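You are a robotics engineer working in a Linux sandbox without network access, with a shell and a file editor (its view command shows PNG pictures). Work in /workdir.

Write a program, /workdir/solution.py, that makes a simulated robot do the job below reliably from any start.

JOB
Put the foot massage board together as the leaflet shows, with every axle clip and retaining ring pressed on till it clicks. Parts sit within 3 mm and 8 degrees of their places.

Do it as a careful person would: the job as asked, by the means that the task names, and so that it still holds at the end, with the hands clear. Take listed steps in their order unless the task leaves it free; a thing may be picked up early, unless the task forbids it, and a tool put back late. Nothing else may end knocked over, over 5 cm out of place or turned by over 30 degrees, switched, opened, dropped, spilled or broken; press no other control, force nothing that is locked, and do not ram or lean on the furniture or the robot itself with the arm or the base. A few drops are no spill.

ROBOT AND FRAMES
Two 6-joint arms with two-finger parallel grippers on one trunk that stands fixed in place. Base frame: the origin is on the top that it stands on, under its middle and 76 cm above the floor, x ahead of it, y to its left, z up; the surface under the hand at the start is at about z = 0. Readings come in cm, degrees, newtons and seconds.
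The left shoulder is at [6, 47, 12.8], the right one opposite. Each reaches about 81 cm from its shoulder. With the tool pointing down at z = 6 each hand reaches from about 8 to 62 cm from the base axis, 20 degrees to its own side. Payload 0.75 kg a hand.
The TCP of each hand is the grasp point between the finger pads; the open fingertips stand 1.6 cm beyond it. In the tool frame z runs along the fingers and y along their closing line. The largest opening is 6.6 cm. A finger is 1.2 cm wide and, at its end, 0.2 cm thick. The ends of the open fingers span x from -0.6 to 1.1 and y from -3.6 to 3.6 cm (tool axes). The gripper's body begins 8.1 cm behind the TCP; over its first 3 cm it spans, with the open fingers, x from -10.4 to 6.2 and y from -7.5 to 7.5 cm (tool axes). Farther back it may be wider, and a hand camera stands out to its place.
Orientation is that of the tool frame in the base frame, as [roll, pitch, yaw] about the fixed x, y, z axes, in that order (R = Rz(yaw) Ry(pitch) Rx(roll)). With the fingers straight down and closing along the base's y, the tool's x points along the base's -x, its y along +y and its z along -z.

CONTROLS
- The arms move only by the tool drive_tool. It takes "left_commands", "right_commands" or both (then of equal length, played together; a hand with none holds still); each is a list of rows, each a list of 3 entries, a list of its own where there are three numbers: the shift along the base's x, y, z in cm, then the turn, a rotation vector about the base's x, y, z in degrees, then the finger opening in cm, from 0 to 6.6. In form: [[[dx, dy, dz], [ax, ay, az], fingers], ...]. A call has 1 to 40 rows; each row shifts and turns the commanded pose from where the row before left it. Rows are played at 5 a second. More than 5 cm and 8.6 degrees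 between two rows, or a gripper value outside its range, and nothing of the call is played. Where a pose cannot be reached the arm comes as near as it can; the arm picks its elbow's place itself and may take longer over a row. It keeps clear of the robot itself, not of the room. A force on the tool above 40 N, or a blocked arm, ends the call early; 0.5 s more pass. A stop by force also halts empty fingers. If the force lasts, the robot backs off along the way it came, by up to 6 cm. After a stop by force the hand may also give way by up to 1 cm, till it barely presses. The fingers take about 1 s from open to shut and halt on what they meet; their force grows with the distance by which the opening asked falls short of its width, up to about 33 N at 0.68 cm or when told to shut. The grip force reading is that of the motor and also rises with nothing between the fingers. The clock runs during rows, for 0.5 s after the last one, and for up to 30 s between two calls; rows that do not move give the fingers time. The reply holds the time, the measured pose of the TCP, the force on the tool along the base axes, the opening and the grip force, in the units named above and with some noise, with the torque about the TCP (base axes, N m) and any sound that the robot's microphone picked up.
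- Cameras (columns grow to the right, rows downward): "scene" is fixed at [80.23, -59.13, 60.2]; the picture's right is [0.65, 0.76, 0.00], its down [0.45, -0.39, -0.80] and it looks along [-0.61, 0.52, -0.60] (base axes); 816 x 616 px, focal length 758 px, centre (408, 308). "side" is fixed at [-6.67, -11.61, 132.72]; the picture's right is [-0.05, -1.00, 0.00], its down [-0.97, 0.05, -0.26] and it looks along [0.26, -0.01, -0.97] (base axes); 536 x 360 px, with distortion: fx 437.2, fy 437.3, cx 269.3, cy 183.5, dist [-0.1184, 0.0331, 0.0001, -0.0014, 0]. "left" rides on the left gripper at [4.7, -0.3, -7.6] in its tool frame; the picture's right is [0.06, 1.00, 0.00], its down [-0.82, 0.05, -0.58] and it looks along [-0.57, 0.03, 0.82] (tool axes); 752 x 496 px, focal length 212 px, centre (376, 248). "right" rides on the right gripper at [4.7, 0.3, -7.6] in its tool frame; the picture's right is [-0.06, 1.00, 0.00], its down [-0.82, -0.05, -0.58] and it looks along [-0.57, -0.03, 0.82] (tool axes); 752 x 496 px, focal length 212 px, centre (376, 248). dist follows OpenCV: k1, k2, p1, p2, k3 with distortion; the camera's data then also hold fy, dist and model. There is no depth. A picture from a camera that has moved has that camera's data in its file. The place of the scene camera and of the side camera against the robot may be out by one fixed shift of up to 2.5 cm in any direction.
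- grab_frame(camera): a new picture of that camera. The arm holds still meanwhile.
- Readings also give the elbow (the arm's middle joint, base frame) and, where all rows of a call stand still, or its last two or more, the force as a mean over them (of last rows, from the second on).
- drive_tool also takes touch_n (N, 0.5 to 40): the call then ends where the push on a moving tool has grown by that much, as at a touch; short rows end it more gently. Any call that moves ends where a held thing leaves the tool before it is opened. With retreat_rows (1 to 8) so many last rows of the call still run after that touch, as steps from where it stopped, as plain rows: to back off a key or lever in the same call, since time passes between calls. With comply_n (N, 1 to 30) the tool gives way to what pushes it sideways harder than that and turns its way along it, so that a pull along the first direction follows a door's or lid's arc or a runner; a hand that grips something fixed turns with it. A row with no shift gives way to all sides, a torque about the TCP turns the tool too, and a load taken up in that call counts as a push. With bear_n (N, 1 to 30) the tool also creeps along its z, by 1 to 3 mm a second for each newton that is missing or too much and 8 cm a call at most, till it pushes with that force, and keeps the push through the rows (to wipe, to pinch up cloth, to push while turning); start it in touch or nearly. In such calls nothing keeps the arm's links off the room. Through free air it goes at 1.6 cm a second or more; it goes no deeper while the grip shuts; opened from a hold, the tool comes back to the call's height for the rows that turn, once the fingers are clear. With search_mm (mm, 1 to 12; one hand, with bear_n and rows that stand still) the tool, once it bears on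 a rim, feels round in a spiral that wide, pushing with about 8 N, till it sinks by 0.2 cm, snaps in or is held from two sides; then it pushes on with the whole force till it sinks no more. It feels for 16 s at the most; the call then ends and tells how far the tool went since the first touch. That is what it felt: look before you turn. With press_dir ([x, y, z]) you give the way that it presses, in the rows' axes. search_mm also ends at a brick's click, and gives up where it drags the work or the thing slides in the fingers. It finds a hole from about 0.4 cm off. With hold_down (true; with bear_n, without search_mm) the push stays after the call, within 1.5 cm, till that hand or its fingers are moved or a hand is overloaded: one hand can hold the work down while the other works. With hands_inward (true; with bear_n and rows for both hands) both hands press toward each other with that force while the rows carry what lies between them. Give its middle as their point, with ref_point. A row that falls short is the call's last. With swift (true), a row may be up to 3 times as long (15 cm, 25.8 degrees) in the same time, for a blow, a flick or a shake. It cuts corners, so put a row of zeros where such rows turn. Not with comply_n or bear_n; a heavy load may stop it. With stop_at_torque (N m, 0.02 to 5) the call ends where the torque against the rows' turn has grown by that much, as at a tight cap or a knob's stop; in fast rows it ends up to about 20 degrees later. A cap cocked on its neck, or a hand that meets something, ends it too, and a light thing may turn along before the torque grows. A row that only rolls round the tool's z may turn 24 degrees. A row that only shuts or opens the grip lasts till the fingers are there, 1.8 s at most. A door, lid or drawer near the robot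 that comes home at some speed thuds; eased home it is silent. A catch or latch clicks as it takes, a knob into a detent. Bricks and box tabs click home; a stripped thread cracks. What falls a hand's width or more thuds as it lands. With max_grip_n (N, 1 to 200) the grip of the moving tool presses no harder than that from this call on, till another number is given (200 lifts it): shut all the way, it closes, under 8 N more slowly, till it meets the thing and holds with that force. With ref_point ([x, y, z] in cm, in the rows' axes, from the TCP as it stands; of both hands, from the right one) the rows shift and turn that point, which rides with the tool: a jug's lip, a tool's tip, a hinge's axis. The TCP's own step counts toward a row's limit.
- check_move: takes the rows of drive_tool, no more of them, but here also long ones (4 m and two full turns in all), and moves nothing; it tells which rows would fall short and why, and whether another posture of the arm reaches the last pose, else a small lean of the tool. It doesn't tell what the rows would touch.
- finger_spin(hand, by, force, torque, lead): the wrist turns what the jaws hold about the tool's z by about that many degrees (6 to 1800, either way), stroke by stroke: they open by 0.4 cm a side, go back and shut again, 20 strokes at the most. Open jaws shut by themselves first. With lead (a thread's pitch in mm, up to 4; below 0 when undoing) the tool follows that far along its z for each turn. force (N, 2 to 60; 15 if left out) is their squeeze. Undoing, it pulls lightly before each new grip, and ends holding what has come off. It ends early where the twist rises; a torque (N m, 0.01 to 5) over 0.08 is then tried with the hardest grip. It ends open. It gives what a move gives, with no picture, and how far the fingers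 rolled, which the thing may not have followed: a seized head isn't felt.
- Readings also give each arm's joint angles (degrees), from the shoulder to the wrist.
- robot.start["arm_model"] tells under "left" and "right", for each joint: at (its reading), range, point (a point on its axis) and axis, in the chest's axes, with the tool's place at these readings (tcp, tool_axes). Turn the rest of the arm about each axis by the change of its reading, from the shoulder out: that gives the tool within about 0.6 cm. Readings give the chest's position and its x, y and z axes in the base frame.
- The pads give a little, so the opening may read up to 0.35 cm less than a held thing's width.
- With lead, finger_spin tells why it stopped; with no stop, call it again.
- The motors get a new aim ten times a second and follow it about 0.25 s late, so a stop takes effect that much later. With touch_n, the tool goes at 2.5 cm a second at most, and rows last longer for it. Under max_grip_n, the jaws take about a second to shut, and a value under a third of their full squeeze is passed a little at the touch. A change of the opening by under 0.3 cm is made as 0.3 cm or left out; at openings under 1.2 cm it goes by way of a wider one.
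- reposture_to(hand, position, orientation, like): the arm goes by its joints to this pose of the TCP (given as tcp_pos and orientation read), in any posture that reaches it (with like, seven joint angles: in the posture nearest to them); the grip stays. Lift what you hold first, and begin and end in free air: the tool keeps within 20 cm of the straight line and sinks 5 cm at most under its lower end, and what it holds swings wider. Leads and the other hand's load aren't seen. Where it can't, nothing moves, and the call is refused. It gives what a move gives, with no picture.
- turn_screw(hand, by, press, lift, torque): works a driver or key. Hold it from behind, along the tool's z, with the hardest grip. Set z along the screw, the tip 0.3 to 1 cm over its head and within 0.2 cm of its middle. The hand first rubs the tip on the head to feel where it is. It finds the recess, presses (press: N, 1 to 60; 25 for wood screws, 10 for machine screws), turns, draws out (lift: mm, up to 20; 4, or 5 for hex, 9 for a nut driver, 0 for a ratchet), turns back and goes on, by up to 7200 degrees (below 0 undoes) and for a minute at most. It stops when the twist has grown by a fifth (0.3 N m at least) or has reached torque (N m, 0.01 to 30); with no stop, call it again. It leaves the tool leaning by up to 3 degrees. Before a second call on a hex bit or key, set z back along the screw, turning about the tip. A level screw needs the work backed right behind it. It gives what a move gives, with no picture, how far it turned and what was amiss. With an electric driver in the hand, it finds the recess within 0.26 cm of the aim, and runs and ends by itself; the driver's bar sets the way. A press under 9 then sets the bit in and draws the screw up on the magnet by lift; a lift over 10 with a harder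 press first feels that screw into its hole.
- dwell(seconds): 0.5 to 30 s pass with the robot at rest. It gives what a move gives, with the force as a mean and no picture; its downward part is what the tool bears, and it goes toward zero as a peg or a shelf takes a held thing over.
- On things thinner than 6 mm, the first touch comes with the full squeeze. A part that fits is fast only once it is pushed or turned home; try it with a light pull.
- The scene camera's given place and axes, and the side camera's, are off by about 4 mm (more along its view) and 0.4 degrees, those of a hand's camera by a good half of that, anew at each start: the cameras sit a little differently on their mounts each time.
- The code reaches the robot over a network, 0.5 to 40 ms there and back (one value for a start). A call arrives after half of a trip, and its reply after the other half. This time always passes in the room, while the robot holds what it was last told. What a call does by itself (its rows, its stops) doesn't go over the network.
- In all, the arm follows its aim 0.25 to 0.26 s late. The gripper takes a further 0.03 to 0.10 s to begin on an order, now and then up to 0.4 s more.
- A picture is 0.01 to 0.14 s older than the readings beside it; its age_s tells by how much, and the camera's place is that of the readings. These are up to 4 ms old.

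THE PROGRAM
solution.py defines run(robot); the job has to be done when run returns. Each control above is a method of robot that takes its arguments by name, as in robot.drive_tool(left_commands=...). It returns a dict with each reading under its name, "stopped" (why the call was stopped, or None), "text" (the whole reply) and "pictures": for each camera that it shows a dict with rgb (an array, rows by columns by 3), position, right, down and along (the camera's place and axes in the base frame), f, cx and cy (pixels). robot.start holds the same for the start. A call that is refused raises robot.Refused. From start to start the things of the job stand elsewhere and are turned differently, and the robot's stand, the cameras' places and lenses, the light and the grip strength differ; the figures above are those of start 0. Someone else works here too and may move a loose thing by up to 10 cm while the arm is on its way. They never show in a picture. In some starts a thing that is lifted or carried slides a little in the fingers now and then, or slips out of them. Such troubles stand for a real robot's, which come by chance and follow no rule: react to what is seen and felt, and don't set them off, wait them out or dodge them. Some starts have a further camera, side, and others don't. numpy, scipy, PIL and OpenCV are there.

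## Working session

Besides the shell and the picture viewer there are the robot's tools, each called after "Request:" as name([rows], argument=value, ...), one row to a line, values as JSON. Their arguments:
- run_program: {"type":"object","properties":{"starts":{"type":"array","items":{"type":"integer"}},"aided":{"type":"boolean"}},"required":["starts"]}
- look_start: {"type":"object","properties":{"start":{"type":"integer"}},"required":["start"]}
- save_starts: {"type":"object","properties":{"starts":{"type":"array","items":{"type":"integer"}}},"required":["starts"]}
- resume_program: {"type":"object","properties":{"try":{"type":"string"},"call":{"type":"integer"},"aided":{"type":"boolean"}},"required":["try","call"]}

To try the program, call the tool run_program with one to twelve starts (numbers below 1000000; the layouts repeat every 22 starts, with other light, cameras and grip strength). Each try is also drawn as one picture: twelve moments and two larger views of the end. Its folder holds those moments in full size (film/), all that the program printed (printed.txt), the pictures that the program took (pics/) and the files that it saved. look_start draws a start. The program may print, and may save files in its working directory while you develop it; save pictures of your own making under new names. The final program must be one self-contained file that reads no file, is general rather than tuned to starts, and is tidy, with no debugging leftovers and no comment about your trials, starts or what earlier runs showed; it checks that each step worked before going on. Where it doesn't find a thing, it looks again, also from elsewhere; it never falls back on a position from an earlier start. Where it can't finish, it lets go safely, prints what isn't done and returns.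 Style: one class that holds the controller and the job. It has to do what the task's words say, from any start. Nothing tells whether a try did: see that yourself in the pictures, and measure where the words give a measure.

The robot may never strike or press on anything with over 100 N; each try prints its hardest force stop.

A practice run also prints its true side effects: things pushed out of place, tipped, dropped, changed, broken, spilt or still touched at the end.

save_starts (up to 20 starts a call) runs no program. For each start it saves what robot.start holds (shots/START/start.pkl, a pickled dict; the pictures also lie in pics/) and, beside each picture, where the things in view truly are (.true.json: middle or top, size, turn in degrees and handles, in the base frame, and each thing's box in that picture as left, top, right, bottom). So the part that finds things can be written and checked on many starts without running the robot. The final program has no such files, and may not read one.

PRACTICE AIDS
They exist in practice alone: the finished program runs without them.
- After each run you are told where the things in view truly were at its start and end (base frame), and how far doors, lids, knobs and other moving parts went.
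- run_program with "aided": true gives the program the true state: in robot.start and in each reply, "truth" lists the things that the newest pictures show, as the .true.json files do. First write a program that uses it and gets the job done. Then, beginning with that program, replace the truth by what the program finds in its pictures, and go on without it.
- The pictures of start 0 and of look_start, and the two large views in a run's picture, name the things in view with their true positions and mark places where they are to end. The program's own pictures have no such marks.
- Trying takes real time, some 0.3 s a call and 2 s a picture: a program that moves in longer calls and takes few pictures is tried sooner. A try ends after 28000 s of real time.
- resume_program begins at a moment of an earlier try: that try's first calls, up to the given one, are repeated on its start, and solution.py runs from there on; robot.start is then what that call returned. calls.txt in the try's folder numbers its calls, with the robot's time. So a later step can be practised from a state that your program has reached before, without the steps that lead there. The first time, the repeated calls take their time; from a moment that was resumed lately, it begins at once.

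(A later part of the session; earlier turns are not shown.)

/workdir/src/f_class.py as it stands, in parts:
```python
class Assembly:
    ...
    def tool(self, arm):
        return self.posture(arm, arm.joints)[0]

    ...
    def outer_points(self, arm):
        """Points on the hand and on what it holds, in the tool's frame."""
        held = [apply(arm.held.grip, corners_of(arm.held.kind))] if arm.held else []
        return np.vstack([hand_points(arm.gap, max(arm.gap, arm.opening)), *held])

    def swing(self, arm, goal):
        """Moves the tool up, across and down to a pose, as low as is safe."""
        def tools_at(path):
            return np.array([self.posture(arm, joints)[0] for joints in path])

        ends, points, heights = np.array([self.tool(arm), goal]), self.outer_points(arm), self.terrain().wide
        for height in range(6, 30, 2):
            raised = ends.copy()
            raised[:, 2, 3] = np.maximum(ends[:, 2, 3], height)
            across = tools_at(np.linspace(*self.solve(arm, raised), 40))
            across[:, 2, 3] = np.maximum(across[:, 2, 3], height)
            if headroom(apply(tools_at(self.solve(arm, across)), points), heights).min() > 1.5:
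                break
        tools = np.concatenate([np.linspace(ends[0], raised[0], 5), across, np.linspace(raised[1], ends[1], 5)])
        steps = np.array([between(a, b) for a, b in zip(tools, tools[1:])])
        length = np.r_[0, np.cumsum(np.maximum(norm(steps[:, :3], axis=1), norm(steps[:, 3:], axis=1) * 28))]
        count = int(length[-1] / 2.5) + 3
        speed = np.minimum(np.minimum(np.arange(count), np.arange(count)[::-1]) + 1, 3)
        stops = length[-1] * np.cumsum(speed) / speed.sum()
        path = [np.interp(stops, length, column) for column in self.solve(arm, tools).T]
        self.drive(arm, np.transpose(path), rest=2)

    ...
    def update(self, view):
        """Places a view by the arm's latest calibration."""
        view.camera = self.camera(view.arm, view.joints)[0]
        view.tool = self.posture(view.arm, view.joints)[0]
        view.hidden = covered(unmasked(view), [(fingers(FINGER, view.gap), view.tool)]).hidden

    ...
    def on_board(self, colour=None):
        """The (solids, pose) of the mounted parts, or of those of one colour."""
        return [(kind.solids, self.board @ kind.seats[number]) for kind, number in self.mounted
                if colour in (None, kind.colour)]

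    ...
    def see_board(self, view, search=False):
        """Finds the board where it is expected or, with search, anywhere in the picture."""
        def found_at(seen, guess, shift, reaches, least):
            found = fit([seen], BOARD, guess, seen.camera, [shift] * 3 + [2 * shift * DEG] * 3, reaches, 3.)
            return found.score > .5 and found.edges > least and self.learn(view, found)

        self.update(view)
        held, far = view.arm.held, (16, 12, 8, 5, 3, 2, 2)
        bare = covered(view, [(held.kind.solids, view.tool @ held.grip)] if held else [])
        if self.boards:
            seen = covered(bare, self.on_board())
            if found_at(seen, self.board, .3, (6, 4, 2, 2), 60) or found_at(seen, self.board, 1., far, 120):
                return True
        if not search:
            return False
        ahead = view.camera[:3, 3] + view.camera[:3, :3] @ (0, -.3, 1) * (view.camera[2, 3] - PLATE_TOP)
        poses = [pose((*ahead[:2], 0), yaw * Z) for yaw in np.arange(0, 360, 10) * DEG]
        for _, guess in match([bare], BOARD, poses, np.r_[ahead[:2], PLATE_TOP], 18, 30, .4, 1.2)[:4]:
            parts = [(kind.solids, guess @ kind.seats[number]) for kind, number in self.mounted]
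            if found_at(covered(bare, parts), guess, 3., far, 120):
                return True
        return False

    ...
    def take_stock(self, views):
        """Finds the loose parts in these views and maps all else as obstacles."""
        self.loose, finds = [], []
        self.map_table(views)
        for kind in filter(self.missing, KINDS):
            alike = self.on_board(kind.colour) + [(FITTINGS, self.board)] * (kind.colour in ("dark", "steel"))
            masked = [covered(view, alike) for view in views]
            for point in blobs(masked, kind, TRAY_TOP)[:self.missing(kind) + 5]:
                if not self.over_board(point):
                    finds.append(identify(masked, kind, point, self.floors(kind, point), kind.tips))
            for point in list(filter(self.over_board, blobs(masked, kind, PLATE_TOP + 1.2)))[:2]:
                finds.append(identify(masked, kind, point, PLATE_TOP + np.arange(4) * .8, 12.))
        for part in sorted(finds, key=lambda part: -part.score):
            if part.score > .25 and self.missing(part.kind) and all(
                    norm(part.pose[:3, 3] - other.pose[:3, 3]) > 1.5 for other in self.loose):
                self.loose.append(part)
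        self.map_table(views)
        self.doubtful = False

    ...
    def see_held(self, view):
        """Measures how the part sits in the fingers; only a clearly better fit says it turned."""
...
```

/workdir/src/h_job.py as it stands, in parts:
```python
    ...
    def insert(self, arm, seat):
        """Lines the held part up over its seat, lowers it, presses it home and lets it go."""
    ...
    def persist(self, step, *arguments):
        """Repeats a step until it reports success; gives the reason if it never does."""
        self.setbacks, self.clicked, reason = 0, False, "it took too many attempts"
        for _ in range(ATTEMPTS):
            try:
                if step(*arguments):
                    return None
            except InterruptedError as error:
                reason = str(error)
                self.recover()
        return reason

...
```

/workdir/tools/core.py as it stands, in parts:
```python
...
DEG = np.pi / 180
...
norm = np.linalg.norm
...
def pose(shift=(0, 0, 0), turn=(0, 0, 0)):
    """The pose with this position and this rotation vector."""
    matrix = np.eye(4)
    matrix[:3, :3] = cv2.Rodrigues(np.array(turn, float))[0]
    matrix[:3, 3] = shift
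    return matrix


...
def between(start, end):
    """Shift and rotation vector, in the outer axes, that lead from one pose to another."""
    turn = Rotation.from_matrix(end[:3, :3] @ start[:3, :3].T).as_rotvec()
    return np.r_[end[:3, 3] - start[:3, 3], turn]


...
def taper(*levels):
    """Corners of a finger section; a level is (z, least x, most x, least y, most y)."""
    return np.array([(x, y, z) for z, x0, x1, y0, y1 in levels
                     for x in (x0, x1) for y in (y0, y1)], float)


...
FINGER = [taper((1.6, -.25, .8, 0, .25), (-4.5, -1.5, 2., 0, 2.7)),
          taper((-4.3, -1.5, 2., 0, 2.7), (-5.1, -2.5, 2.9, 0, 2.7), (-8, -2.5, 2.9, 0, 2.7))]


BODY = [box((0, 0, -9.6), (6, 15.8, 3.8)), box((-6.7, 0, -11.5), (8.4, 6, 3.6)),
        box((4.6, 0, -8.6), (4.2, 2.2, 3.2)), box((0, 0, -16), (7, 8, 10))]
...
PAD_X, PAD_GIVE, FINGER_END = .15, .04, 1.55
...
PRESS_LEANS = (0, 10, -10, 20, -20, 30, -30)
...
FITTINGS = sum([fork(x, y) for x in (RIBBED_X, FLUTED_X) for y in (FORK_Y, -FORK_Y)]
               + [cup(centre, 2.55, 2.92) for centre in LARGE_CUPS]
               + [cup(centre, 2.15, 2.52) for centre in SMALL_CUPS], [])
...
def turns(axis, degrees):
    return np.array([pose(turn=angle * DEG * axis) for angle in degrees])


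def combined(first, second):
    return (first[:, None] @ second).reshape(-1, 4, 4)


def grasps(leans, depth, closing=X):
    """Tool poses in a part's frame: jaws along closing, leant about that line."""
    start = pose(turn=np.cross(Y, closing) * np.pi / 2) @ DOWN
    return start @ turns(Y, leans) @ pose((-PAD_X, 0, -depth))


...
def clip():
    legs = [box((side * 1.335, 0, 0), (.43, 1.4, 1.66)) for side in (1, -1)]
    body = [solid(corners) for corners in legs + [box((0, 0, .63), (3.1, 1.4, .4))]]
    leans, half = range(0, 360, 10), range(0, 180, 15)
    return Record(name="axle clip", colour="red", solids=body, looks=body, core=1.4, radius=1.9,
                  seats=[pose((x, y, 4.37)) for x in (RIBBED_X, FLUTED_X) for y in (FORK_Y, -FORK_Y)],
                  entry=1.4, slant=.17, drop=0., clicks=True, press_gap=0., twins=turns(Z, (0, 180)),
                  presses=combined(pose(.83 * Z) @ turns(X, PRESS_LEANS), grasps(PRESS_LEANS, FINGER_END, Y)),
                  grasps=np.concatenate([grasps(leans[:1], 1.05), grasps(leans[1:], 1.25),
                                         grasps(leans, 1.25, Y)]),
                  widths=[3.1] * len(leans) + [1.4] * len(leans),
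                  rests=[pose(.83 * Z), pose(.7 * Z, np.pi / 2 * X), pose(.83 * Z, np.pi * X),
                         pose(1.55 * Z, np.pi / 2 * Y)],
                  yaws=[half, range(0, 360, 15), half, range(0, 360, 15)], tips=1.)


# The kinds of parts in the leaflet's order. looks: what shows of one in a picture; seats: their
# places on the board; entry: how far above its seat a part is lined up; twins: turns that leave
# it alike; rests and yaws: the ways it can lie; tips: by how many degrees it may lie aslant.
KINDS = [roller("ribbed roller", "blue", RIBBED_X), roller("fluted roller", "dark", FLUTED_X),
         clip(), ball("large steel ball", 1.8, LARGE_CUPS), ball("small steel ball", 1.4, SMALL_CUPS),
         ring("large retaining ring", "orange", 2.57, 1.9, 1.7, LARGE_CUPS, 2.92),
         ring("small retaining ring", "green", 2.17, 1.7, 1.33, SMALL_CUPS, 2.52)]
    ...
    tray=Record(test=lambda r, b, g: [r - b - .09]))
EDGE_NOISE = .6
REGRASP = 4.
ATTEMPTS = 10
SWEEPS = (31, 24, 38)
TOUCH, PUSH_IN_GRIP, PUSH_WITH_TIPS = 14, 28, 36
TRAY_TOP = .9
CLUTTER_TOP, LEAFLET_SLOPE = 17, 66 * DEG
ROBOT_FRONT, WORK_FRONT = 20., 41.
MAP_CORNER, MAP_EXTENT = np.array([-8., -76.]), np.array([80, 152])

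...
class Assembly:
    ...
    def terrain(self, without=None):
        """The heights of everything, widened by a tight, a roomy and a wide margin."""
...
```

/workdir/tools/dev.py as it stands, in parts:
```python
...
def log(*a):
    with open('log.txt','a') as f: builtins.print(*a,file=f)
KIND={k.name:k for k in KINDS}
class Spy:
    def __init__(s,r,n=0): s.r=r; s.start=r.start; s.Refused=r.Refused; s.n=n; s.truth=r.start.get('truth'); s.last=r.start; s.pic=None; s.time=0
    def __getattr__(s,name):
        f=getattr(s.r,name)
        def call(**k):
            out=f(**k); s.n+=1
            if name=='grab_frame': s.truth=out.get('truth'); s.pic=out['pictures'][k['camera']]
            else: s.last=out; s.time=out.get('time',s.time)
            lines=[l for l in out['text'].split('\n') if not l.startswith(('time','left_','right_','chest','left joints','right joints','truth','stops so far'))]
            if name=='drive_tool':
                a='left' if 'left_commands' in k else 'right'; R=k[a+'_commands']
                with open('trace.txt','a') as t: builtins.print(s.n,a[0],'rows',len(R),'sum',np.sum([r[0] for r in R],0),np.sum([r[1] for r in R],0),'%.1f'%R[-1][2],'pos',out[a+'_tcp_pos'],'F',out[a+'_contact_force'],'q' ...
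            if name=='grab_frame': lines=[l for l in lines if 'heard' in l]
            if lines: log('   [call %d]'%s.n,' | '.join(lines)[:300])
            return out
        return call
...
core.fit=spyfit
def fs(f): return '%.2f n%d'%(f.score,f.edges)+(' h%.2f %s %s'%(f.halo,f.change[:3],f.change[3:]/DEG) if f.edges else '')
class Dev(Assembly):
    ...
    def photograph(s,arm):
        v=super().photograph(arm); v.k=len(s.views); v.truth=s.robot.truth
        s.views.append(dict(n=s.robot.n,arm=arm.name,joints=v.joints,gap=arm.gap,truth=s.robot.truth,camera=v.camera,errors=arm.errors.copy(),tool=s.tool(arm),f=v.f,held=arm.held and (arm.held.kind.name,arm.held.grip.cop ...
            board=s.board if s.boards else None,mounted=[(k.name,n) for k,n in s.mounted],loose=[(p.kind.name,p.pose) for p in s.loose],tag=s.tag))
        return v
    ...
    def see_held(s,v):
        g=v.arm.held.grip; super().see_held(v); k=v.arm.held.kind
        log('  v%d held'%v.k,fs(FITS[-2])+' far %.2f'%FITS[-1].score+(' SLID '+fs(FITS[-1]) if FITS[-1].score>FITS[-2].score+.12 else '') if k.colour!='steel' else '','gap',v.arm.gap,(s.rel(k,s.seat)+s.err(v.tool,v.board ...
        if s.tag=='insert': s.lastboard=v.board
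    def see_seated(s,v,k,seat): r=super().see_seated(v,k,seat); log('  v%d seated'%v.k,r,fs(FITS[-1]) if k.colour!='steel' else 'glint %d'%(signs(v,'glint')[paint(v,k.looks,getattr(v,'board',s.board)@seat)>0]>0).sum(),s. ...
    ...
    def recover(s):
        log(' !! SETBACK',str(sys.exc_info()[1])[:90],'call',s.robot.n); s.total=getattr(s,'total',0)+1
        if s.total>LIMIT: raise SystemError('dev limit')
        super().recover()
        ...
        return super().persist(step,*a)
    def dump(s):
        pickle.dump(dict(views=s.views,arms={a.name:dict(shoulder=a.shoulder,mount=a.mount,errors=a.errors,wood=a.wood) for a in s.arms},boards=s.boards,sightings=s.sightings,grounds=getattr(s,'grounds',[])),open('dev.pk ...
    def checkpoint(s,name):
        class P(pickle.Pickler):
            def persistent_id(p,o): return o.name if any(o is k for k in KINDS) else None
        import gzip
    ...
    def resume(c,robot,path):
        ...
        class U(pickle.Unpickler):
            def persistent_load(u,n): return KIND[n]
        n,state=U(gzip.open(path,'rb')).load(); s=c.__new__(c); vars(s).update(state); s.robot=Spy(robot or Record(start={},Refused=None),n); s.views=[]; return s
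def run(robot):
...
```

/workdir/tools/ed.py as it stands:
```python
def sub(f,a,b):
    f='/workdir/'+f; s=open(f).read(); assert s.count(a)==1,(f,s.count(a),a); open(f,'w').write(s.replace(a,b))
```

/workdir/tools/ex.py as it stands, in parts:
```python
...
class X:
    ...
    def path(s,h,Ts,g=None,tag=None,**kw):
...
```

```bash
cd /workdir && python - <<'E'
import sys; sys.path.insert(0,'tools')
from ed import sub
sub('src/f_class.py','''        return [(kind.solids, self.board @ kind.seats[number]) for kind, number in self.mounted
                if colour in (None, kind.colour)]''','''        return [(kind.solids, self.board @ seat) for kind, seat in self.mounted
                if colour in (None, kind.colour)]''')
sub('src/f_class.py','''guess @ kind.seats[number]) for kind, number in self.mounted]''','''guess @ seat) for kind, seat in self.mounted]''')
sub('src/f_class.py','''        ends, points, heights = np.array([self.tool(arm), goal]), self.outer_points(arm), self.terrain().wide
''','''        ends = np.array([self.tool(arm), goal])
        points, heights = self.outer_points(arm), self.terrain().wide
''')
sub('src/f_class.py','''        tools = np.concatenate([np.linspace(ends[0], raised[0], 5), across, np.linspace(raised[1], ends[1], 5)])
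        steps = np.array([between(a, b) for a, b in zip(tools, tools[1:])])
        length = np.r_[0, np.cumsum(np.maximum(norm(steps[:, :3], axis=1), norm(steps[:, 3:], axis=1) * 28))]
''','''        up, down = np.linspace(ends[0], raised[0], 5), np.linspace(raised[1], ends[1], 5)
        tools = np.concatenate([up, across, down])
        steps = np.array([between(a, b) for a, b in zip(tools, tools[1:])])
        steps = np.maximum(norm(steps[:, :3], axis=1), norm(steps[:, 3:], axis=1) * 28)
        length = np.r_[0, np.cumsum(steps)]
''')
sub('src/f_class.py','''            alike = self.on_board(kind.colour) + [(FITTINGS, self.board)] * (kind.colour in ("dark", "steel"))
''','''            alike = self.on_board(kind.colour)
            if kind.colour in ("dark", "steel"):
                alike.append((FITTINGS, self.board))
''')
sub('src/b_shapes.py','''                  presses=combined(pose(.83 * Z) @ turns(X, PRESS_LEANS), grasps(PRESS_LEANS, FINGER_END, Y)),
''','''                  presses=combined(pose(.83 * Z) @ turns(X, PRESS_LEANS),
                                   grasps(PRESS_LEANS, FINGER_END, Y)),
''')
sub('src/b_shapes.py','''# The kinds of parts in the leaflet's order. looks: what shows of one in a picture; seats: their
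# places on the board; entry: how far above its seat a part is lined up; twins: turns that leave
# it alike; rests and yaws: the ways it can lie; tips: by how many degrees it may lie aslant.
''','''# The kinds of parts, in the leaflet's order.
#   solids, looks      its bodies, and what shows of it in a picture
#   core, radius       how wide the patch of its colour is, at least and at most
#   seats              the places on the board that take one
#   entry, slant       how far above its seat it is lined up, and how far outwards for each cm
#   drop               how far above its seat it is let go
#   twins              the turns that leave it alike
#   grasps, widths     tool poses in its frame, and how wide it is between the jaws in each
#   presses, press_gap tool poses and opening for pressing it home with the fingertips
#   rests, yaws, tips  the ways it can lie, and by how many degrees it may lie aslant
''')
sub('src/b_shapes.py','''taper((-4.3, -1.5, 2., 0, 2.7), (-5.1, -2.5, 2.9, 0, 2.7), (-8, -2.5, 2.9, 0, 2.7))]


BODY''','''taper((-4.3, -1.5, 2., 0, 2.7), (-5.1, -2.5, 2.9, 0, 2.7), (-8, -2.5, 2.9, 0, 2.7))]
BODY''')
sub('src/b_shapes.py','''EDGE_NOISE = .6
REGRASP = 4.
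ATTEMPTS = 10
SWEEPS = (31, 24, 38)
TOUCH, PUSH_IN_GRIP, PUSH_WITH_TIPS = 14, 28, 36
TRAY_TOP = .9
CLUTTER_TOP, LEAFLET_SLOPE = 17, 66 * DEG
ROBOT_FRONT, WORK_FRONT = 20., 41.
''','''
EDGE_NOISE = .6                                   # pixels
REGRASP = 4.                                      # what laying a part down adds to a plan's cost
ATTEMPTS = 10                                     # for each part
SWEEPS = (31, 24, 38)                             # x of the lines along which the table is viewed
TOUCH, PUSH_IN_GRIP, PUSH_WITH_TIPS = 14, 28, 36  # newtons, as read
TRAY_TOP = .9
CLUTTER_TOP, LEAFLET_SLOPE = 17, 66 * DEG
ROBOT_FRONT, WORK_FRONT = 20., 41.                # x between which clutter is seen from all sides
''')
sub('src/h_job.py','''            except InterruptedError as error:
                reason = str(error)''','''            except (InterruptedError, ValueError, cv2.error) as error:
                reason = str(error)''')
sub('tools/dev.py',"mounted=[(k.name,n) for k,n in s.mounted]","mounted=[(k.name,[q is n for q in k.seats].index(True)) for k,n in s.mounted]")
sub('tools/dev.py',"(' h%.2f %s %s'%(f.halo,f.change[:3],f.change[3:]/DEG)","(' %s %s'%(f.change[:3],f.change[3:]/DEG)")
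sub('tools/dev.py',"FITS[-2].score+.12","FITS[-2].score+.14")
sub('tools/dev.py',"""        g=v.arm.held.grip; super().see_held(v); k=v.arm.held.kind
        log(""","""        k=v.arm.held.kind
        try: super().see_held(v)
        finally: log(""")
sub('tools/dev.py',"""log(' !! SETBACK',str(sys.exc_info()[1])[:90],'call',s.robot.n);""","""log(' !! SETBACK',str(sys.exc_info()[1])[:90] if sys.exc_info()[0] is InterruptedError else 'Error '+traceback.format_exc(),'call',s.robot.n);""")
sub('tools/dev.py',"""            def persistent_id(p,o): return o.name if any(o is k for k in KINDS) else None""","""            def persistent_id(p,o): return IDS.get(id(o))""")
sub('tools/dev.py',"""return KIND[n]
""","""return KIND[n] if isinstance(n,str) else KIND[n[0]].seats[n[1]]
""")
sub('tools/dev.py',"""class Spy:""","""IDS={id(k):k.name for k in KINDS}; IDS.update({id(q):(k.name,i) for k in KINDS for i,q in enumerate(k.seats)})
class Spy:""")
sub('tools/dev.py',"""    def dump(s):""","""    def go_on(s):
        steps=[(k,q) for k in KINDS for q in k.seats]; reason=None
        for k,q in steps[len(s.mounted):]:
            reason=reason or s.persist(s.advance,k,q)
            if not reason: s.mounted.append((k,q))
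        s.persist(s.withdraw); log('reason',reason)
    def dump(s):""")
E
./build.sh && python -c "
import sys; sys.path.insert(0,'tools'); import dev" && (python -m pyflakes tools/core.py 2>&1 | head); cat solution.py
```

```text
python3.13: No module named pyflakes
import sys; sys.path.insert(0,'/workdir/tools')
from dev import run
```

Request:
run_program(starts=[224,226,230,234,239,221,227,228,231,232,240,241], aided=true)

```text
start 224: the program ran to its end; ended at 722 s after 505 calls; force stops 0; side effects: none; picture: runs/026_start224/film.png
truly, at the start (base frame, cm): massage board middle [26.1, -21.2, 2.4], turned -179.0 degrees; ribbed roller middle [31.6, 2.7, 2.8], turned -93.0 degrees; fluted roller middle [32.0, 10.7, 2.8], turned -93.0 degrees; large steel ball middle [21.0, -37.8, 2.7], turned -90.0 degrees; large steel ball middle [21.0, -50.2, 2.7], turned -90.0 degrees; small steel ball middle [21.0, -44.0, 2.3], turned -90.0 degrees; small steel ball middle [28.5, -44.0, 2.3], turned -90.0 degrees; axle clip middle [19.8, 13.4, 1.6], turned 147.0 degrees; axle clip middle [21.5, 9.4, 1.8], turned -3.0 degrees; axle clip middle [21.2, 5.0, 1.8], turned -3.0 degrees; axle clip middle [21.0, 0.6, 1.8], turned -3.0 degrees; large retaining ring middle [28.5, -38.4, 1.8], turned -90.0 degrees; large retaining ring middle [35.5, -49.6, 1.8], turned -90.0 degrees; small retaining ring middle [35.9, -40.0, 1.7], turned -90.0 degrees; small retaining ring middle [27.7, -50.0, 1.7], turned -90.0 degrees; shorts middle [48.9, 50.9, 1.0], its own corners (two of the hem, then the upper outer ends) [[22.7, 60.6, 0.2], [27.7, 37.5, 0.2], [74.2, 43.8, 1.4], [68.7, 63.6, 0.2]], the middle of its top edge [72.2, 51.9, 0.6], 49%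 lying open
truly, at the end (base frame, cm): massage board middle [26.1, -21.2, 2.4], turned -179.0 degrees; ribbed roller middle [36.1, -21.0, 4.1], turned 1.0 degrees; fluted roller middle [29.6, -21.2, 4.2], turned 1.0 degrees; large steel ball middle [22.5, -25.0, 3.8], turned -73.0 degrees; large steel ball middle [15.8, -17.8, 3.8], turned -42.0 degrees; small steel ball middle [16.0, -25.0, 3.4], turned -15.0 degrees; small steel ball middle [22.4, -17.6, 3.4], turned -59.0 degrees; axle clip middle [29.5, -15.8, 4.4], turned 1.0 degrees; axle clip middle [29.7, -26.6, 4.4], turned 1.0 degrees; axle clip middle [36.0, -15.6, 4.4], turned -178.0 degrees; axle clip middle [36.2, -26.4, 4.4], turned 1.0 degrees; large retaining ring middle [22.5, -25.0, 3.9], turned -55.0 degrees; large retaining ring middle [15.8, -17.7, 3.9], turned -62.0 degrees; small retaining ring middle [22.4, -17.6, 3.5], turned -11.0 degrees; small retaining ring middle [15.9, -25.1, 3.5], turned -86.0 degrees; table box left latch middle [28.7, -57.7, 11.9], turned to 148.0 degrees (shut 0.0, open 150.0)
truly, parts that move: table box left latch turns from 0 (shut) to 150 (open) degrees: 148 at the start, 148 to 148 on the way, 148 at the end

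start 226: the program ran to its end; ended at 731 s after 534 calls; force stops 0; side effects: none; picture: runs/026_start226/film.png
truly, at the start (base frame, cm): massage board middle [29.7, -13.1, 2.4], turned -91.0 degrees; ribbed roller middle [30.9, 7.8, 2.8], turned -90.0 degrees; fluted roller middle [30.9, 15.8, 2.8], turned -90.0 degrees; large steel ball middle [21.1, -32.8, 2.7], turned -93.0 degrees; large steel ball middle [20.5, -45.2, 2.7], turned -93.0 degrees; small steel ball middle [20.8, -39.0, 2.3], turned -93.0 degrees; small steel ball middle [28.2, -39.4, 2.3], turned -93.0 degrees; axle clip middle [20.4, 18.4, 1.8], turned 0.0 degrees; axle clip middle [20.4, 14.0, 1.8], turned 0.0 degrees; axle clip middle [20.4, 9.6, 1.8], turned 0.0 degrees; axle clip middle [20.3, 5.2, 1.8], turned 0.0 degrees; large retaining ring middle [28.5, -33.8, 1.8], turned -93.0 degrees; large retaining ring middle [34.5, -48.1, 1.8], turned 74.0 degrees; small retaining ring middle [35.4, -37.1, 1.7], turned -82.0 degrees; small retaining ring middle [27.2, -45.3, 1.7], turned -93.0 degrees; shorts middle [48.9, 55.9, 1.0], its own corners (two of the hem, then the upper outer ends) [[22.7, 65.6, 0.2], [27.7, 42.5, 0.2], [74.2, 48.8, 1.4], [68.7, 68.6, 0.2]], the middle of its top edge [72.2, 57.0, 0.6], 49% lying open
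truly, at the end (base frame, cm): massage board middle [29.6, -13.1, 2.4], turned -91.0 degrees; ribbed roller middle [29.9, -3.1, 4.1], turned -91.0 degrees; fluted roller middle [29.8, -9.6, 4.1], turned -91.0 degrees; large steel ball middle [33.3, -16.7, 3.8], turned -94.0 degrees; large steel ball middle [25.8, -23.2, 3.8], turned -103.0 degrees; small steel ball middle [33.2, -23.3, 3.4], turned -110.0 degrees; small steel ball middle [25.8, -16.6, 3.4], turned -64.0 degrees; axle clip middle [24.3, -9.5, 4.4], turned -91.0 degrees; axle clip middle [24.3, -3.0, 4.4], turned 89.0 degrees; axle clip middle [35.1, -9.7, 4.4], turned 89.0 degrees; axle clip middle [35.1, -3.2, 4.4], turned 89.0 degrees; large retaining ring middle [33.3, -16.7, 3.9], turned -48.0 degrees; large retaining ring middle [25.8, -23.2, 3.9], turned 73.0 degrees; small retaining ring middle [25.9, -16.6, 3.5], turned -24.0 degrees; small retaining ring middle [33.2, -23.3, 3.5], turned -82.0 degrees; table box left latch middle [28.7, -52.7, 11.9], turned to 148.0 degrees (shut 0.0, open 150.0)
truly, parts that move: table box left latch turns from 0 (shut) to 150 (open) degrees: 148 at the start, 148 to 148 on the way, 148 at the end

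start 230: the program ran to its end; ended at 988 s after 675 calls; force stops 0; side effects: none; picture: runs/026_start230/film.png
truly, at the start (base frame, cm): massage board middle [30.0, -3.2, 2.4], turned 95.0 degrees; ribbed roller middle [37.7, 19.4, 2.8], turned -90.0 degrees; fluted roller middle [37.8, 27.4, 2.8], turned -90.0 degrees; large steel ball middle [29.5, -32.2, 2.7], turned 154.0 degrees; large steel ball middle [26.0, -35.2, 2.7], turned -90.0 degrees; small steel ball middle [26.0, -29.0, 2.3], turned -90.0 degrees; small steel ball middle [33.5, -29.0, 2.3], turned -89.0 degrees; axle clip middle [27.3, 29.9, 1.8], turned 0.0 degrees; axle clip middle [27.3, 25.5, 1.8], turned 0.0 degrees; axle clip middle [27.2, 21.1, 1.8], turned 0.0 degrees; axle clip middle [24.2, 17.5, 1.6], turned 85.0 degrees; large retaining ring middle [33.5, -23.4, 1.8], turned -90.0 degrees; large retaining ring middle [43.4, -33.3, 1.8], turned 135.0 degrees; small retaining ring middle [42.8, -22.6, 1.7], turned 143.0 degrees; small retaining ring middle [32.7, -35.0, 1.7], turned -90.0 degrees; tee shirt middle [53.6, 46.0, 2.2], its own corners (two of the hem, then the upper outer ends) [[79.1, 34.6, 0.3], [79.0, 50.9, 0.9], [44.6, 55.5, 3.5], [43.5, 35.3, 4.6]], the middle of its top edge [31.5, 46.4, 0.8], 34% lying open
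truly, at the end (base frame, cm): massage board middle [30.0, -3.2, 2.4], turned 95.0 degrees; ribbed roller middle [30.7, -13.2, 4.1], turned -85.0 degrees; fluted roller middle [30.3, -6.7, 4.1], turned -85.0 degrees; large steel ball middle [32.9, 7.3, 3.8], turned -81.0 degrees; large steel ball middle [26.1, 0.1, 3.8], turned -85.0 degrees; small steel ball middle [33.4, 0.7, 3.4], turned -40.0 degrees; small steel ball middle [25.5, 6.6, 3.4], turned -10.0 degrees; axle clip middle [25.4, -13.6, 4.4], turned -85.0 degrees; axle clip middle [24.9, -7.1, 4.4], turned 95.0 degrees; axle clip middle [36.2, -12.7, 4.4], turned -85.0 degrees; axle clip middle [35.7, -6.3, 4.4], turned -85.0 degrees; large retaining ring middle [26.0, 0.1, 3.9], turned -88.0 degrees; large retaining ring middle [32.9, 7.3, 3.9], turned -22.0 degrees; small retaining ring middle [33.4, 0.7, 3.5], turned 146.0 degrees; small retaining ring middle [25.5, 6.7, 3.5], turned 135.0 degrees; table box left latch middle [33.7, -42.7, 11.9], turned to 148.0 degrees (shut 0.0, open 150.0)
truly, parts that move: table box left latch turns from 0 (shut) to 150 (open) degrees: 148 at the start, 148 to 148 on the way, 148 at the end

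start 234: the program ran to its end; ended at 811 s after 579 calls; force stops 0; side effects: none; picture: runs/026_start234/film.png
truly, at the start (base frame, cm): massage board middle [30.3, -9.8, 2.4], turned 179.0 degrees; ribbed roller middle [37.1, 14.4, 2.8], turned -88.0 degrees; fluted roller middle [36.8, 22.4, 2.8], turned -88.0 degrees; large steel ball middle [26.0, -27.8, 2.7], turned -90.0 degrees; large steel ball middle [26.0, -40.2, 2.7], turned -90.0 degrees; small steel ball middle [26.0, -34.0, 2.3], turned -90.0 degrees; small steel ball middle [33.5, -34.0, 2.3], turned -90.0 degrees; axle clip middle [26.2, 24.5, 1.8], turned 2.0 degrees; axle clip middle [26.4, 20.1, 1.8], turned 2.0 degrees; axle clip middle [26.6, 15.7, 1.8], turned 2.0 degrees; axle clip middle [26.7, 11.3, 1.8], turned 2.0 degrees; large retaining ring middle [33.5, -28.4, 1.8], turned -90.0 degrees; large retaining ring middle [44.5, -41.4, 1.5], turned 38.0 degrees; small retaining ring middle [42.5, -27.6, 1.7], turned -125.0 degrees; small retaining ring middle [32.7, -40.0, 1.7], turned -90.0 degrees; table box left latch middle [33.7, -47.7, 11.9], turned to 148.0 degrees (shut 0.0, open 150.0)
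truly, at the end (base frame, cm): massage board middle [30.3, -9.8, 2.4], turned 179.0 degrees; ribbed roller middle [40.4, -9.9, 4.1], turned 179.0 degrees; fluted roller middle [33.9, -9.8, 4.1], turned 179.0 degrees; large steel ball middle [26.7, -13.5, 3.8], turned -76.0 degrees; large steel ball middle [20.2, -6.0, 3.8], turned -91.0 degrees; small steel ball middle [26.8, -6.1, 3.4], turned -62.0 degrees; small steel ball middle [20.0, -13.3, 3.4], turned -46.0 degrees; axle clip middle [33.8, -15.3, 4.4], turned -1.0 degrees; axle clip middle [33.9, -4.5, 4.4], turned -1.0 degrees; axle clip middle [40.4, -4.5, 4.4], turned -1.0 degrees; axle clip middle [40.3, -15.3, 4.4], turned 0.0 degrees; large retaining ring middle [26.7, -13.5, 3.9], turned -65.0 degrees; large retaining ring middle [20.2, -6.0, 3.9], turned 30.0 degrees; small retaining ring middle [26.8, -6.1, 3.5], turned -69.0 degrees; small retaining ring middle [20.1, -13.4, 3.5], turned -50.0 degrees; table box left latch middle [33.7, -47.7, 11.9], turned to 148.0 degrees (shut 0.0, open 150.0)
truly, parts that move: table box left latch turns from 0 (shut) to 150 (open) degrees: 148 at the start, 148 to 148 on the way, 148 at the end

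start 239: the program ran to its end; ended at 765 s after 527 calls; force stops 0; side effects: none; picture: runs/026_start239/film.png
truly, at the start (base frame, cm): massage board middle [27.1, -11.9, 2.4], turned -179.0 degrees; ribbed roller middle [37.0, 9.1, 2.8], turned -90.0 degrees; fluted roller middle [37.0, 17.1, 2.8], turned -90.0 degrees; large steel ball middle [26.0, -32.8, 2.7], turned -90.0 degrees; large steel ball middle [26.0, -45.2, 2.7], turned -90.0 degrees; small steel ball middle [26.0, -39.0, 2.3], turned -90.0 degrees; small steel ball middle [33.5, -39.0, 2.3], turned -90.0 degrees; axle clip middle [26.5, 19.6, 1.8], turned 0.0 degrees; axle clip middle [26.5, 15.2, 1.8], turned 0.0 degrees; axle clip middle [24.0, 9.2, 1.6], turned -99.0 degrees; axle clip middle [28.0, 5.5, 1.6], turned 125.0 degrees; large retaining ring middle [33.5, -33.4, 1.8], turned -90.0 degrees; large retaining ring middle [45.0, -42.2, 1.6], turned 31.0 degrees; small retaining ring middle [41.1, -29.5, 1.6], turned -53.0 degrees; small retaining ring middle [32.7, -45.0, 1.7], turned -90.0 degrees; table box left latch middle [33.7, -52.7, 11.9], turned to 148.0 degrees (shut 0.0, open 150.0)
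truly, at the end (base frame, cm): massage board middle [27.1, -11.8, 2.4], turned -179.0 degrees; ribbed roller middle [37.1, -11.7, 4.1], turned -179.0 degrees; fluted roller middle [30.6, -11.8, 4.1], turned -179.0 degrees; large steel ball middle [23.5, -15.5, 3.8], turned -59.0 degrees; large steel ball middle [16.9, -8.3, 3.8], turned -89.0 degrees; small steel ball middle [23.4, -8.2, 3.4], turned -44.0 degrees; small steel ball middle [16.9, -15.7, 3.4], turned -42.0 degrees; axle clip middle [37.0, -6.2, 4.4], turned 0.0 degrees; axle clip middle [37.2, -17.0, 4.4], turned 1.0 degrees; axle clip middle [30.7, -17.1, 4.4], turned -179.0 degrees; axle clip middle [30.5, -6.3, 4.4], turned 1.0 degrees; large retaining ring middle [23.6, -15.5, 3.9], turned -25.0 degrees; large retaining ring middle [16.8, -8.3, 3.9], turned 123.0 degrees; small retaining ring middle [17.0, -15.7, 3.5], turned -79.0 degrees; small retaining ring middle [23.4, -8.1, 3.5], turned -56.0 degrees; table box left latch middle [33.7, -52.7, 11.9], turned to 148.0 degrees (shut 0.0, open 150.0)
truly, parts that move: table box left latch turns from 0 (shut) to 150 (open) degrees: 148 at the start, 148 to 148 on the way, 148 at the end

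start 221: the program ran to its end; ended at 811 s after 585 calls; force stops 0; side effects: none; picture: runs/026_start221/film.png
truly, at the start (base frame, cm): massage board middle [26.6, -13.1, 2.4], turned 88.0 degrees; ribbed roller middle [30.7, 8.8, 2.8], turned -89.0 degrees; fluted roller middle [30.5, 16.8, 2.8], turned -89.0 degrees; large steel ball middle [21.0, -32.8, 2.7], turned -90.0 degrees; large steel ball middle [21.0, -45.2, 2.7], turned -90.0 degrees; small steel ball middle [21.0, -39.0, 2.3], turned -90.0 degrees; small steel ball middle [28.5, -39.0, 2.3], turned -90.0 degrees; axle clip middle [20.0, 19.0, 1.8], turned 1.0 degrees; axle clip middle [20.1, 14.6, 1.8], turned 1.0 degrees; axle clip middle [20.2, 10.2, 1.8], turned 1.0 degrees; axle clip middle [20.3, 5.8, 1.8], turned 1.0 degrees; large retaining ring middle [28.5, -33.4, 1.8], turned -90.0 degrees; large retaining ring middle [35.5, -44.6, 1.8], turned -90.0 degrees; small retaining ring middle [37.0, -37.6, 1.7], turned -13.0 degrees; small retaining ring middle [27.7, -45.0, 1.7], turned -90.0 degrees; roller board middle [27.1, 12.6, 0.7], turned -89.0 degrees
truly, at the end (base frame, cm): massage board middle [26.6, -13.2, 2.4], turned 88.0 degrees; ribbed roller middle [26.2, -23.2, 4.1], turned -92.0 degrees; fluted roller middle [26.5, -16.6, 4.1], turned 88.0 degrees; large steel ball middle [23.0, -9.4, 3.8], turned -77.0 degrees; large steel ball middle [30.6, -3.1, 3.8], turned -87.0 degrees; small steel ball middle [23.3, -2.8, 3.4], turned -31.0 degrees; small steel ball middle [30.4, -9.7, 3.4], turned -75.0 degrees; axle clip middle [31.8, -16.9, 4.4], turned 88.0 degrees; axle clip middle [21.0, -16.4, 4.4], turned -93.0 degrees; axle clip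 middle [31.5, -23.4, 4.4], turned 88.0 degrees; axle clip middle [20.7, -22.9, 4.4], turned -93.0 degrees; large retaining ring middle [23.0, -9.4, 3.9], turned -121.0 degrees; large retaining ring middle [30.7, -3.1, 3.9], turned -62.0 degrees; small retaining ring middle [30.4, -9.7, 3.5], turned 73.0 degrees; small retaining ring middle [23.3, -2.8, 3.5], turned -156.0 degrees; table box left latch middle [28.7, -52.7, 11.9], turned to 148.0 degrees (shut 0.0, open 150.0)
truly, parts that move: table box left latch turns from 0 (shut) to 150 (open) degrees: 148 at the start, 148 to 148 on the way, 148 at the end

start 227: the program ran to its end; ended at 851 s after 594 calls; force stops 0; side effects: none; picture: runs/026_start227/film.png
truly, at the start (base frame, cm): massage board middle [21.8, -17.5, 2.4], turned -2.0 degrees; ribbed roller middle [31.6, 10.6, 2.8], turned -87.0 degrees; fluted roller middle [31.2, 18.6, 2.8], turned -87.0 degrees; large steel ball middle [21.0, -32.8, 2.7], turned -90.0 degrees; large steel ball middle [21.0, -45.2, 2.7], turned -90.0 degrees; small steel ball middle [21.0, -39.0, 2.3], turned -90.0 degrees; small steel ball middle [28.5, -39.0, 2.3], turned -90.0 degrees; axle clip middle [18.8, 19.7, 1.6], turned 164.0 degrees; axle clip middle [20.8, 16.2, 1.8], turned 3.0 degrees; axle clip middle [21.0, 11.8, 1.8], turned 3.0 degrees; axle clip middle [21.2, 7.4, 1.8], turned 3.0 degrees; large retaining ring middle [28.5, -33.4, 1.8], turned -90.0 degrees; large retaining ring middle [38.7, -45.4, 1.8], turned 92.0 degrees; small retaining ring middle [35.9, -35.0, 1.7], turned -90.0 degrees; small retaining ring middle [27.7, -45.0, 1.7], turned -90.0 degrees; table box left latch middle [28.7, -52.7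, 11.9], turned to 148.0 degrees (shut 0.0, open 150.0)
truly, at the end (base frame, cm): massage board middle [21.8, -17.5, 2.4], turned -2.0 degrees; ribbed roller middle [11.7, -17.2, 4.1], turned -2.0 degrees; fluted roller middle [18.3, -17.3, 4.1], turned 178.0 degrees; large steel ball middle [25.4, -14.0, 3.8], turned -76.0 degrees; large steel ball middle [31.8, -21.5, 3.8], turned -98.0 degrees; small steel ball middle [25.2, -21.3, 3.4], turned -32.0 degrees; small steel ball middle [32.1, -14.1, 3.4], turned -47.0 degrees; axle clip middle [18.1, -22.8, 4.4], turned -2.0 degrees; axle clip middle [18.4, -12.0, 4.4], turned -2.0 degrees; axle clip middle [11.9, -11.8, 4.4], turned -2.0 degrees; axle clip middle [11.6, -22.6, 4.4], turned -1.0 degrees; large retaining ring middle [31.8, -21.5, 3.9], turned -75.0 degrees; large retaining ring middle [25.5, -13.9, 3.9], turned 112.0 degrees; small retaining ring middle [25.2, -21.3, 3.5], turned 5.0 degrees; small retaining ring middle [32.1, -14.1, 3.5], turned -61.0 degrees; table box left latch middle [28.7, -52.7, 11.9], turned to 148.0 degrees (shut 0.0, open 150.0)
truly, parts that move: table box left latch turns from 0 (shut) to 150 (open) degrees: 148 at the start, 148 to 148 on the way, 148 at the end

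start 228: the program ran to its end; ended at 750 s after 547 calls; force stops 0; side effects: none; picture: runs/026_start228/film.png
truly, at the start (base frame, cm): massage board middle [30.3, -12.0, 2.4], turned -92.0 degrees; ribbed roller middle [32.0, 9.1, 2.8], turned -90.0 degrees; fluted roller middle [32.0, 17.1, 2.8], turned -90.0 degrees; large steel ball middle [21.1, -32.8, 2.7], turned -81.0 degrees; large steel ball middle [21.0, -45.2, 2.7], turned -90.0 degrees; small steel ball middle [21.0, -39.0, 2.3], turned -90.0 degrees; small steel ball middle [28.5, -39.0, 2.3], turned -90.0 degrees; axle clip middle [21.5, 19.6, 1.8], turned 0.0 degrees; axle clip middle [21.5, 15.2, 1.8], turned 0.0 degrees; axle clip middle [21.5, 10.8, 1.8], turned 0.0 degrees; axle clip middle [20.8, 5.9, 1.6], turned -65.0 degrees; large retaining ring middle [28.5, -33.4, 1.8], turned -90.0 degrees; large retaining ring middle [35.9, -42.1, 1.8], turned 178.0 degrees; small retaining ring middle [37.5, -31.2, 1.7], turned -89.0 degrees; small retaining ring middle [27.7, -45.0, 1.7], turned -90.0 degrees; table box left latch middle [28.7, -52.7, 11.9], turned to 148.0 degrees (shut 0.0, open 150.0)
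truly, at the end (base frame, cm): massage board middle [30.3, -12.0, 2.4], turned -92.0 degrees; ribbed roller middle [30.6, -2.0, 4.1], turned -92.0 degrees; fluted roller middle [30.4, -8.5, 4.1], turned -92.0 degrees; large steel ball middle [33.9, -15.7, 3.8], turned -83.0 degrees; large steel ball middle [26.3, -22.1, 3.8], turned -87.0 degrees; small steel ball middle [33.7, -22.3, 3.4], turned -47.0 degrees; small steel ball middle [26.5, -15.4, 3.4], turned -46.0 degrees; axle clip middle [36.0, -2.2, 4.4], turned -92.0 degrees; axle clip middle [25.2, -1.8, 4.4], turned 88.0 degrees; axle clip middle [35.8, -8.7, 4.4], turned 88.0 degrees; axle clip middle [25.0, -8.3, 4.4], turned 88.0 degrees; large retaining ring middle [33.9, -15.7, 3.9], turned -57.0 degrees; large retaining ring middle [26.3, -22.0, 3.9], turned -101.0 degrees; small retaining ring middle [26.5, -15.5, 3.5], turned -75.0 degrees; small retaining ring middle [33.6, -22.3, 3.5], turned -110.0 degrees; table box left latch middle [28.7, -52.7, 11.9], turned to 148.0 degrees (shut 0.0, open 150.0)
truly, parts that move: table box left latch turns from 0 (shut) to 150 (open) degrees: 148 at the start, 148 to 148 on the way, 148 at the end

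start 231: the program ran to its end; ended at 815 s after 566 calls; force stops 0; side effects: none; picture: runs/026_start231/film.png
truly, at the start (base frame, cm): massage board middle [30.7, -13.8, 2.4], turned -89.0 degrees; ribbed roller middle [31.8, 9.2, 2.8], turned -88.0 degrees; fluted roller middle [31.5, 17.2, 2.8], turned -88.0 degrees; large steel ball middle [21.0, -32.8, 2.7], turned -90.0 degrees; large steel ball middle [21.0, -45.2, 2.7], turned -90.0 degrees; small steel ball middle [21.0, -39.0, 2.3], turned -90.0 degrees; small steel ball middle [28.5, -39.0, 2.3], turned -90.0 degrees; axle clip middle [20.9, 19.3, 1.8], turned 2.0 degrees; axle clip middle [21.1, 14.9, 1.8], turned 2.0 degrees; axle clip middle [18.8, 10.9, 1.6], turned -93.0 degrees; axle clip middle [21.4, 6.1, 1.8], turned 2.0 degrees; large retaining ring middle [28.5, -33.4, 1.8], turned -90.0 degrees; large retaining ring middle [37.6, -45.5, 1.8], turned -24.0 degrees; small retaining ring middle [38.9, -38.1, 1.7], turned 175.0 degrees; small retaining ring middle [27.7, -45.0, 1.7], turned -90.0 degrees; shorts middle [48.9, 55.9, 1.0], its own corners (two of the hem, then the upper outer ends) [[22.7, 65.6, 0.2], [27.7, 42.5, 0.2], [74.2, 48.8, 1.4], [68.7, 68.6, 0.2]], the middle of its top edge [72.2, 56.9, 0.6], 49% lying open
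truly, at the end (base frame, cm): massage board middle [30.7, -13.8, 2.4], turned -89.0 degrees; ribbed roller middle [30.6, -3.7, 4.1], turned -89.0 degrees; fluted roller middle [30.5, -10.3, 4.1], turned -89.0 degrees; large steel ball middle [34.5, -17.4, 3.8], turned -91.0 degrees; large steel ball middle [27.1, -24.1, 3.8], turned -92.0 degrees; small steel ball middle [34.5, -23.9, 3.4], turned -60.0 degrees; small steel ball middle [27.0, -17.4, 3.4], turned -74.0 degrees; axle clip middle [25.2, -3.9, 4.4], turned 91.0 degrees; axle clip middle [36.1, -10.2, 4.4], turned -87.0 degrees; axle clip middle [25.3, -10.4, 4.4], turned 90.0 degrees; axle clip middle [36.0, -3.7, 4.4], turned -89.0 degrees; large retaining ring middle [34.4, -17.3, 3.9], turned -17.0 degrees; large retaining ring middle [27.1, -24.0, 3.9], turned -26.0 degrees; small retaining ring middle [27.0, -17.4, 3.5], turned -63.0 degrees; small retaining ring middle [34.5, -23.9, 3.5], turned -87.0 degrees; table box left latch middle [28.7, -52.7, 11.9], turned to 148.0 degrees (shut 0.0, open 150.0)
truly, parts that move: table box left latch turns from 0 (shut) to 150 (open) degrees: 148 at the start, 148 to 148 on the way, 148 at the end

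start 232: the program ran to its end; ended at 941 s after 639 calls; force stops 1, the hardest at 50 N; side effects: none; picture: runs/026_start232/film.png
truly, at the start (base frame, cm): massage board middle [27.5, -13.0, 2.4], turned -90.0 degrees; ribbed roller middle [31.2, 9.2, 2.8], turned -87.0 degrees; fluted roller middle [30.7, 17.2, 2.8], turned -87.0 degrees; large steel ball middle [21.0, -32.8, 2.7], turned -90.0 degrees; large steel ball middle [21.0, -45.2, 2.7], turned -90.0 degrees; small steel ball middle [21.0, -39.0, 2.3], turned -90.0 degrees; small steel ball middle [28.5, -39.0, 2.3], turned -90.0 degrees; axle clip middle [20.1, 19.1, 1.8], turned 3.0 degrees; axle clip middle [20.1, 15.6, 1.6], turned -84.0 degrees; axle clip middle [20.6, 10.3, 1.8], turned 3.0 degrees; axle clip middle [22.2, 6.9, 1.6], turned -90.0 degrees; large retaining ring middle [28.4, -32.3, 1.8], turned -163.0 degrees; large retaining ring middle [39.8, -47.8, 1.4], turned 173.0 degrees; small retaining ring middle [38.2, -37.2, 1.7], turned -14.0 degrees; small retaining ring middle [27.7, -45.0, 1.7], turned -90.0 degrees; table box left latch middle [28.7, -52.7, 11.9], turned to 148.0 degrees (shut 0.0, open 150.0)
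truly, at the end (base frame, cm): massage board middle [22.2, -11.7, 2.4], turned -89.0 degrees; ribbed roller middle [22.1, -1.7, 4.1], turned -89.0 degrees; fluted roller middle [22.1, -8.2, 4.1], turned -89.0 degrees; large steel ball middle [25.9, -15.2, 3.8], turned -74.0 degrees; large steel ball middle [18.6, -22.0, 3.8], turned -88.0 degrees; small steel ball middle [26.1, -21.9, 3.4], turned -44.0 degrees; small steel ball middle [18.6, -15.3, 3.4], turned -30.0 degrees; axle clip middle [27.5, -1.6, 4.4], turned -90.0 degrees; axle clip middle [27.6, -8.1, 4.4], turned -90.0 degrees; axle clip middle [16.7, -1.8, 4.4], turned 91.0 degrees; axle clip middle [16.8, -8.3, 4.4], turned -89.0 degrees; large retaining ring middle [18.6, -21.9, 3.9], turned -107.0 degrees; large retaining ring middle [25.9, -15.3, 3.9], turned 175.0 degrees; small retaining ring middle [18.5, -15.3, 3.5], turned 35.0 degrees; small retaining ring middle [26.0, -21.9, 3.5], turned -81.0 degrees; table box left latch middle [28.7, -52.7, 11.9], turned to 148.0 degrees (shut 0.0, open 150.0)
truly, parts that move: table box left latch turns from 0 (shut) to 150 (open) degrees: 148 at the start, 148 to 148 on the way, 148 at the end

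start 240: the program ran to its end; ended at 676 s after 487 calls; force stops 0; side effects: none; picture: runs/026_start240/film.png
truly, at the start (base frame, cm): massage board middle [21.5, -19.5, 2.4], turned 16.0 degrees; ribbed roller middle [32.9, 4.1, 2.8], turned -87.0 degrees; fluted roller middle [32.5, 12.1, 2.8], turned -87.0 degrees; large steel ball middle [21.0, -37.8, 2.7], turned -90.0 degrees; large steel ball middle [21.0, -50.2, 2.7], turned -90.0 degrees; small steel ball middle [21.0, -44.0, 2.3], turned -90.0 degrees; small steel ball middle [25.6, -44.0, 2.3], turned -179.0 degrees; axle clip middle [21.9, 14.1, 1.8], turned 3.0 degrees; axle clip middle [20.0, 8.3, 1.6], turned 4.0 degrees; axle clip middle [22.3, 5.3, 1.8], turned 3.0 degrees; axle clip middle [22.5, 0.9, 1.8], turned 3.0 degrees; large retaining ring middle [28.5, -38.4, 1.8], turned -90.0 degrees; large retaining ring middle [37.1, -50.2, 1.8], turned -176.0 degrees; small retaining ring middle [38.3, -41.1, 1.7], turned -162.0 degrees; small retaining ring middle [27.7, -50.0, 1.7], turned -90.0 degrees; shorts middle [48.9, 50.9, 1.0], its own corners (two of the hem, then the upper outer ends) [[22.7, 60.6, 0.2], [27.7, 37.5, 0.2], [74.2, 43.8, 1.4], [68.7, 63.6, 0.2]], the middle of its top edge [72.2, 52.0, 0.6], 49% lying open
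truly, at the end (base frame, cm): massage board middle [21.5, -19.4, 2.4], turned 16.0 degrees; ribbed roller middle [11.9, -22.1, 4.1], turned 16.0 degrees; fluted roller middle [18.2, -20.3, 4.1], turned -164.0 degrees; large steel ball middle [24.0, -14.9, 3.8], turned -28.0 degrees; large steel ball middle [32.4, -20.2, 3.8], turned -72.0 degrees; small steel ball middle [30.4, -13.1, 3.4], turned -16.0 degrees; small steel ball middle [26.0, -22.0, 3.4], turned -134.0 degrees; axle clip middle [16.7, -15.1, 4.4], turned 15.0 degrees; axle clip middle [19.6, -25.5, 4.4], turned -164.0 degrees; axle clip middle [13.4, -27.3, 4.4], turned 16.0 degrees; axle clip middle [10.4, -16.9, 4.4], turned 15.0 degrees; large retaining ring middle [24.0, -14.8, 3.9], turned -19.0 degrees; large retaining ring middle [32.4, -20.2, 3.9], turned -174.0 degrees; small retaining ring middle [26.0, -22.0, 3.5], turned -84.0 degrees; small retaining ring middle [30.3, -13.0, 3.5], turned -140.0 degrees; table box left latch middle [28.7, -57.7, 11.9], turned to 148.0 degrees (shut 0.0, open 150.0)
truly, parts that move: table box left latch turns from 0 (shut) to 150 (open) degrees: 148 at the start, 148 to 148 on the way, 148 at the end

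start 241: the program ran to its end; ended at 753 s after 545 calls; force stops 0; side effects: none; picture: runs/026_start241/film.png
truly, at the start (base frame, cm): massage board middle [24.2, -10.9, 2.4], turned 165.0 degrees; ribbed roller middle [32.0, 9.1, 2.8], turned -90.0 degrees; fluted roller middle [32.0, 17.1, 2.8], turned -90.0 degrees; large steel ball middle [21.0, -32.8, 2.7], turned -90.0 degrees; large steel ball middle [21.0, -45.2, 2.7], turned -90.0 degrees; small steel ball middle [23.7, -39.2, 2.3], turned 174.0 degrees; small steel ball middle [28.5, -39.0, 2.3], turned -90.0 degrees; axle clip middle [21.5, 19.6, 1.8], turned 0.0 degrees; axle clip middle [21.5, 15.2, 1.8], turned 0.0 degrees; axle clip middle [21.5, 10.8, 1.8], turned 0.0 degrees; axle clip middle [21.5, 6.4, 1.8], turned 0.0 degrees; large retaining ring middle [28.5, -33.4, 1.8], turned -90.0 degrees; large retaining ring middle [37.9, -47.7, 1.6], turned 173.0 degrees; small retaining ring middle [37.2, -37.2, 1.7], turned 119.0 degrees; small retaining ring middle [27.7, -45.0, 1.7], turned -90.0 degrees; shorts middle [48.9, 55.9, 1.0], its own corners (two of the hem, then the upper outer ends) [[22.7, 65.6, 0.2], [27.7, 42.5, 0.2], [74.2, 48.8, 1.4], [68.7, 68.6, 0.2]], the middle of its top edge [72.2, 57.0, 0.6], 49% lying open
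truly, at the end (base frame, cm): massage board middle [24.2, -10.9, 2.4], turned 165.0 degrees; ribbed roller middle [33.9, -13.6, 4.1], turned -15.0 degrees; fluted roller middle [27.6, -11.9, 4.1], turned 165.0 degrees; large steel ball middle [19.7, -13.6, 3.8], turned -60.0 degrees; large steel ball middle [15.3, -4.8, 3.8], turned -56.0 degrees; small steel ball middle [21.7, -6.5, 3.4], turned -141.0 degrees; small steel ball middle [13.4, -11.9, 3.4], turned -45.0 degrees; axle clip middle [29.0, -6.6, 4.4], turned -15.0 degrees; axle clip middle [26.2, -17.0, 4.4], turned -14.0 degrees; axle clip middle [35.3, -8.3, 4.4], turned -15.0 degrees; axle clip middle [32.5, -18.7, 4.4], turned -15.0 degrees; large retaining ring middle [19.8, -13.6, 3.9], turned -4.0 degrees; large retaining ring middle [15.3, -4.8, 3.9], turned 64.0 degrees; small retaining ring middle [21.7, -6.4, 3.5], turned 176.0 degrees; small retaining ring middle [13.4, -11.9, 3.5], turned -102.0 degrees; table box left latch middle [28.7, -52.7, 11.9], turned to 148.0 degrees (shut 0.0, open 150.0)
truly, parts that move: table box left latch turns from 0 (shut) to 150 (open) degrees: 148 at the start, 148 to 148 on the way, 148 at the end
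```

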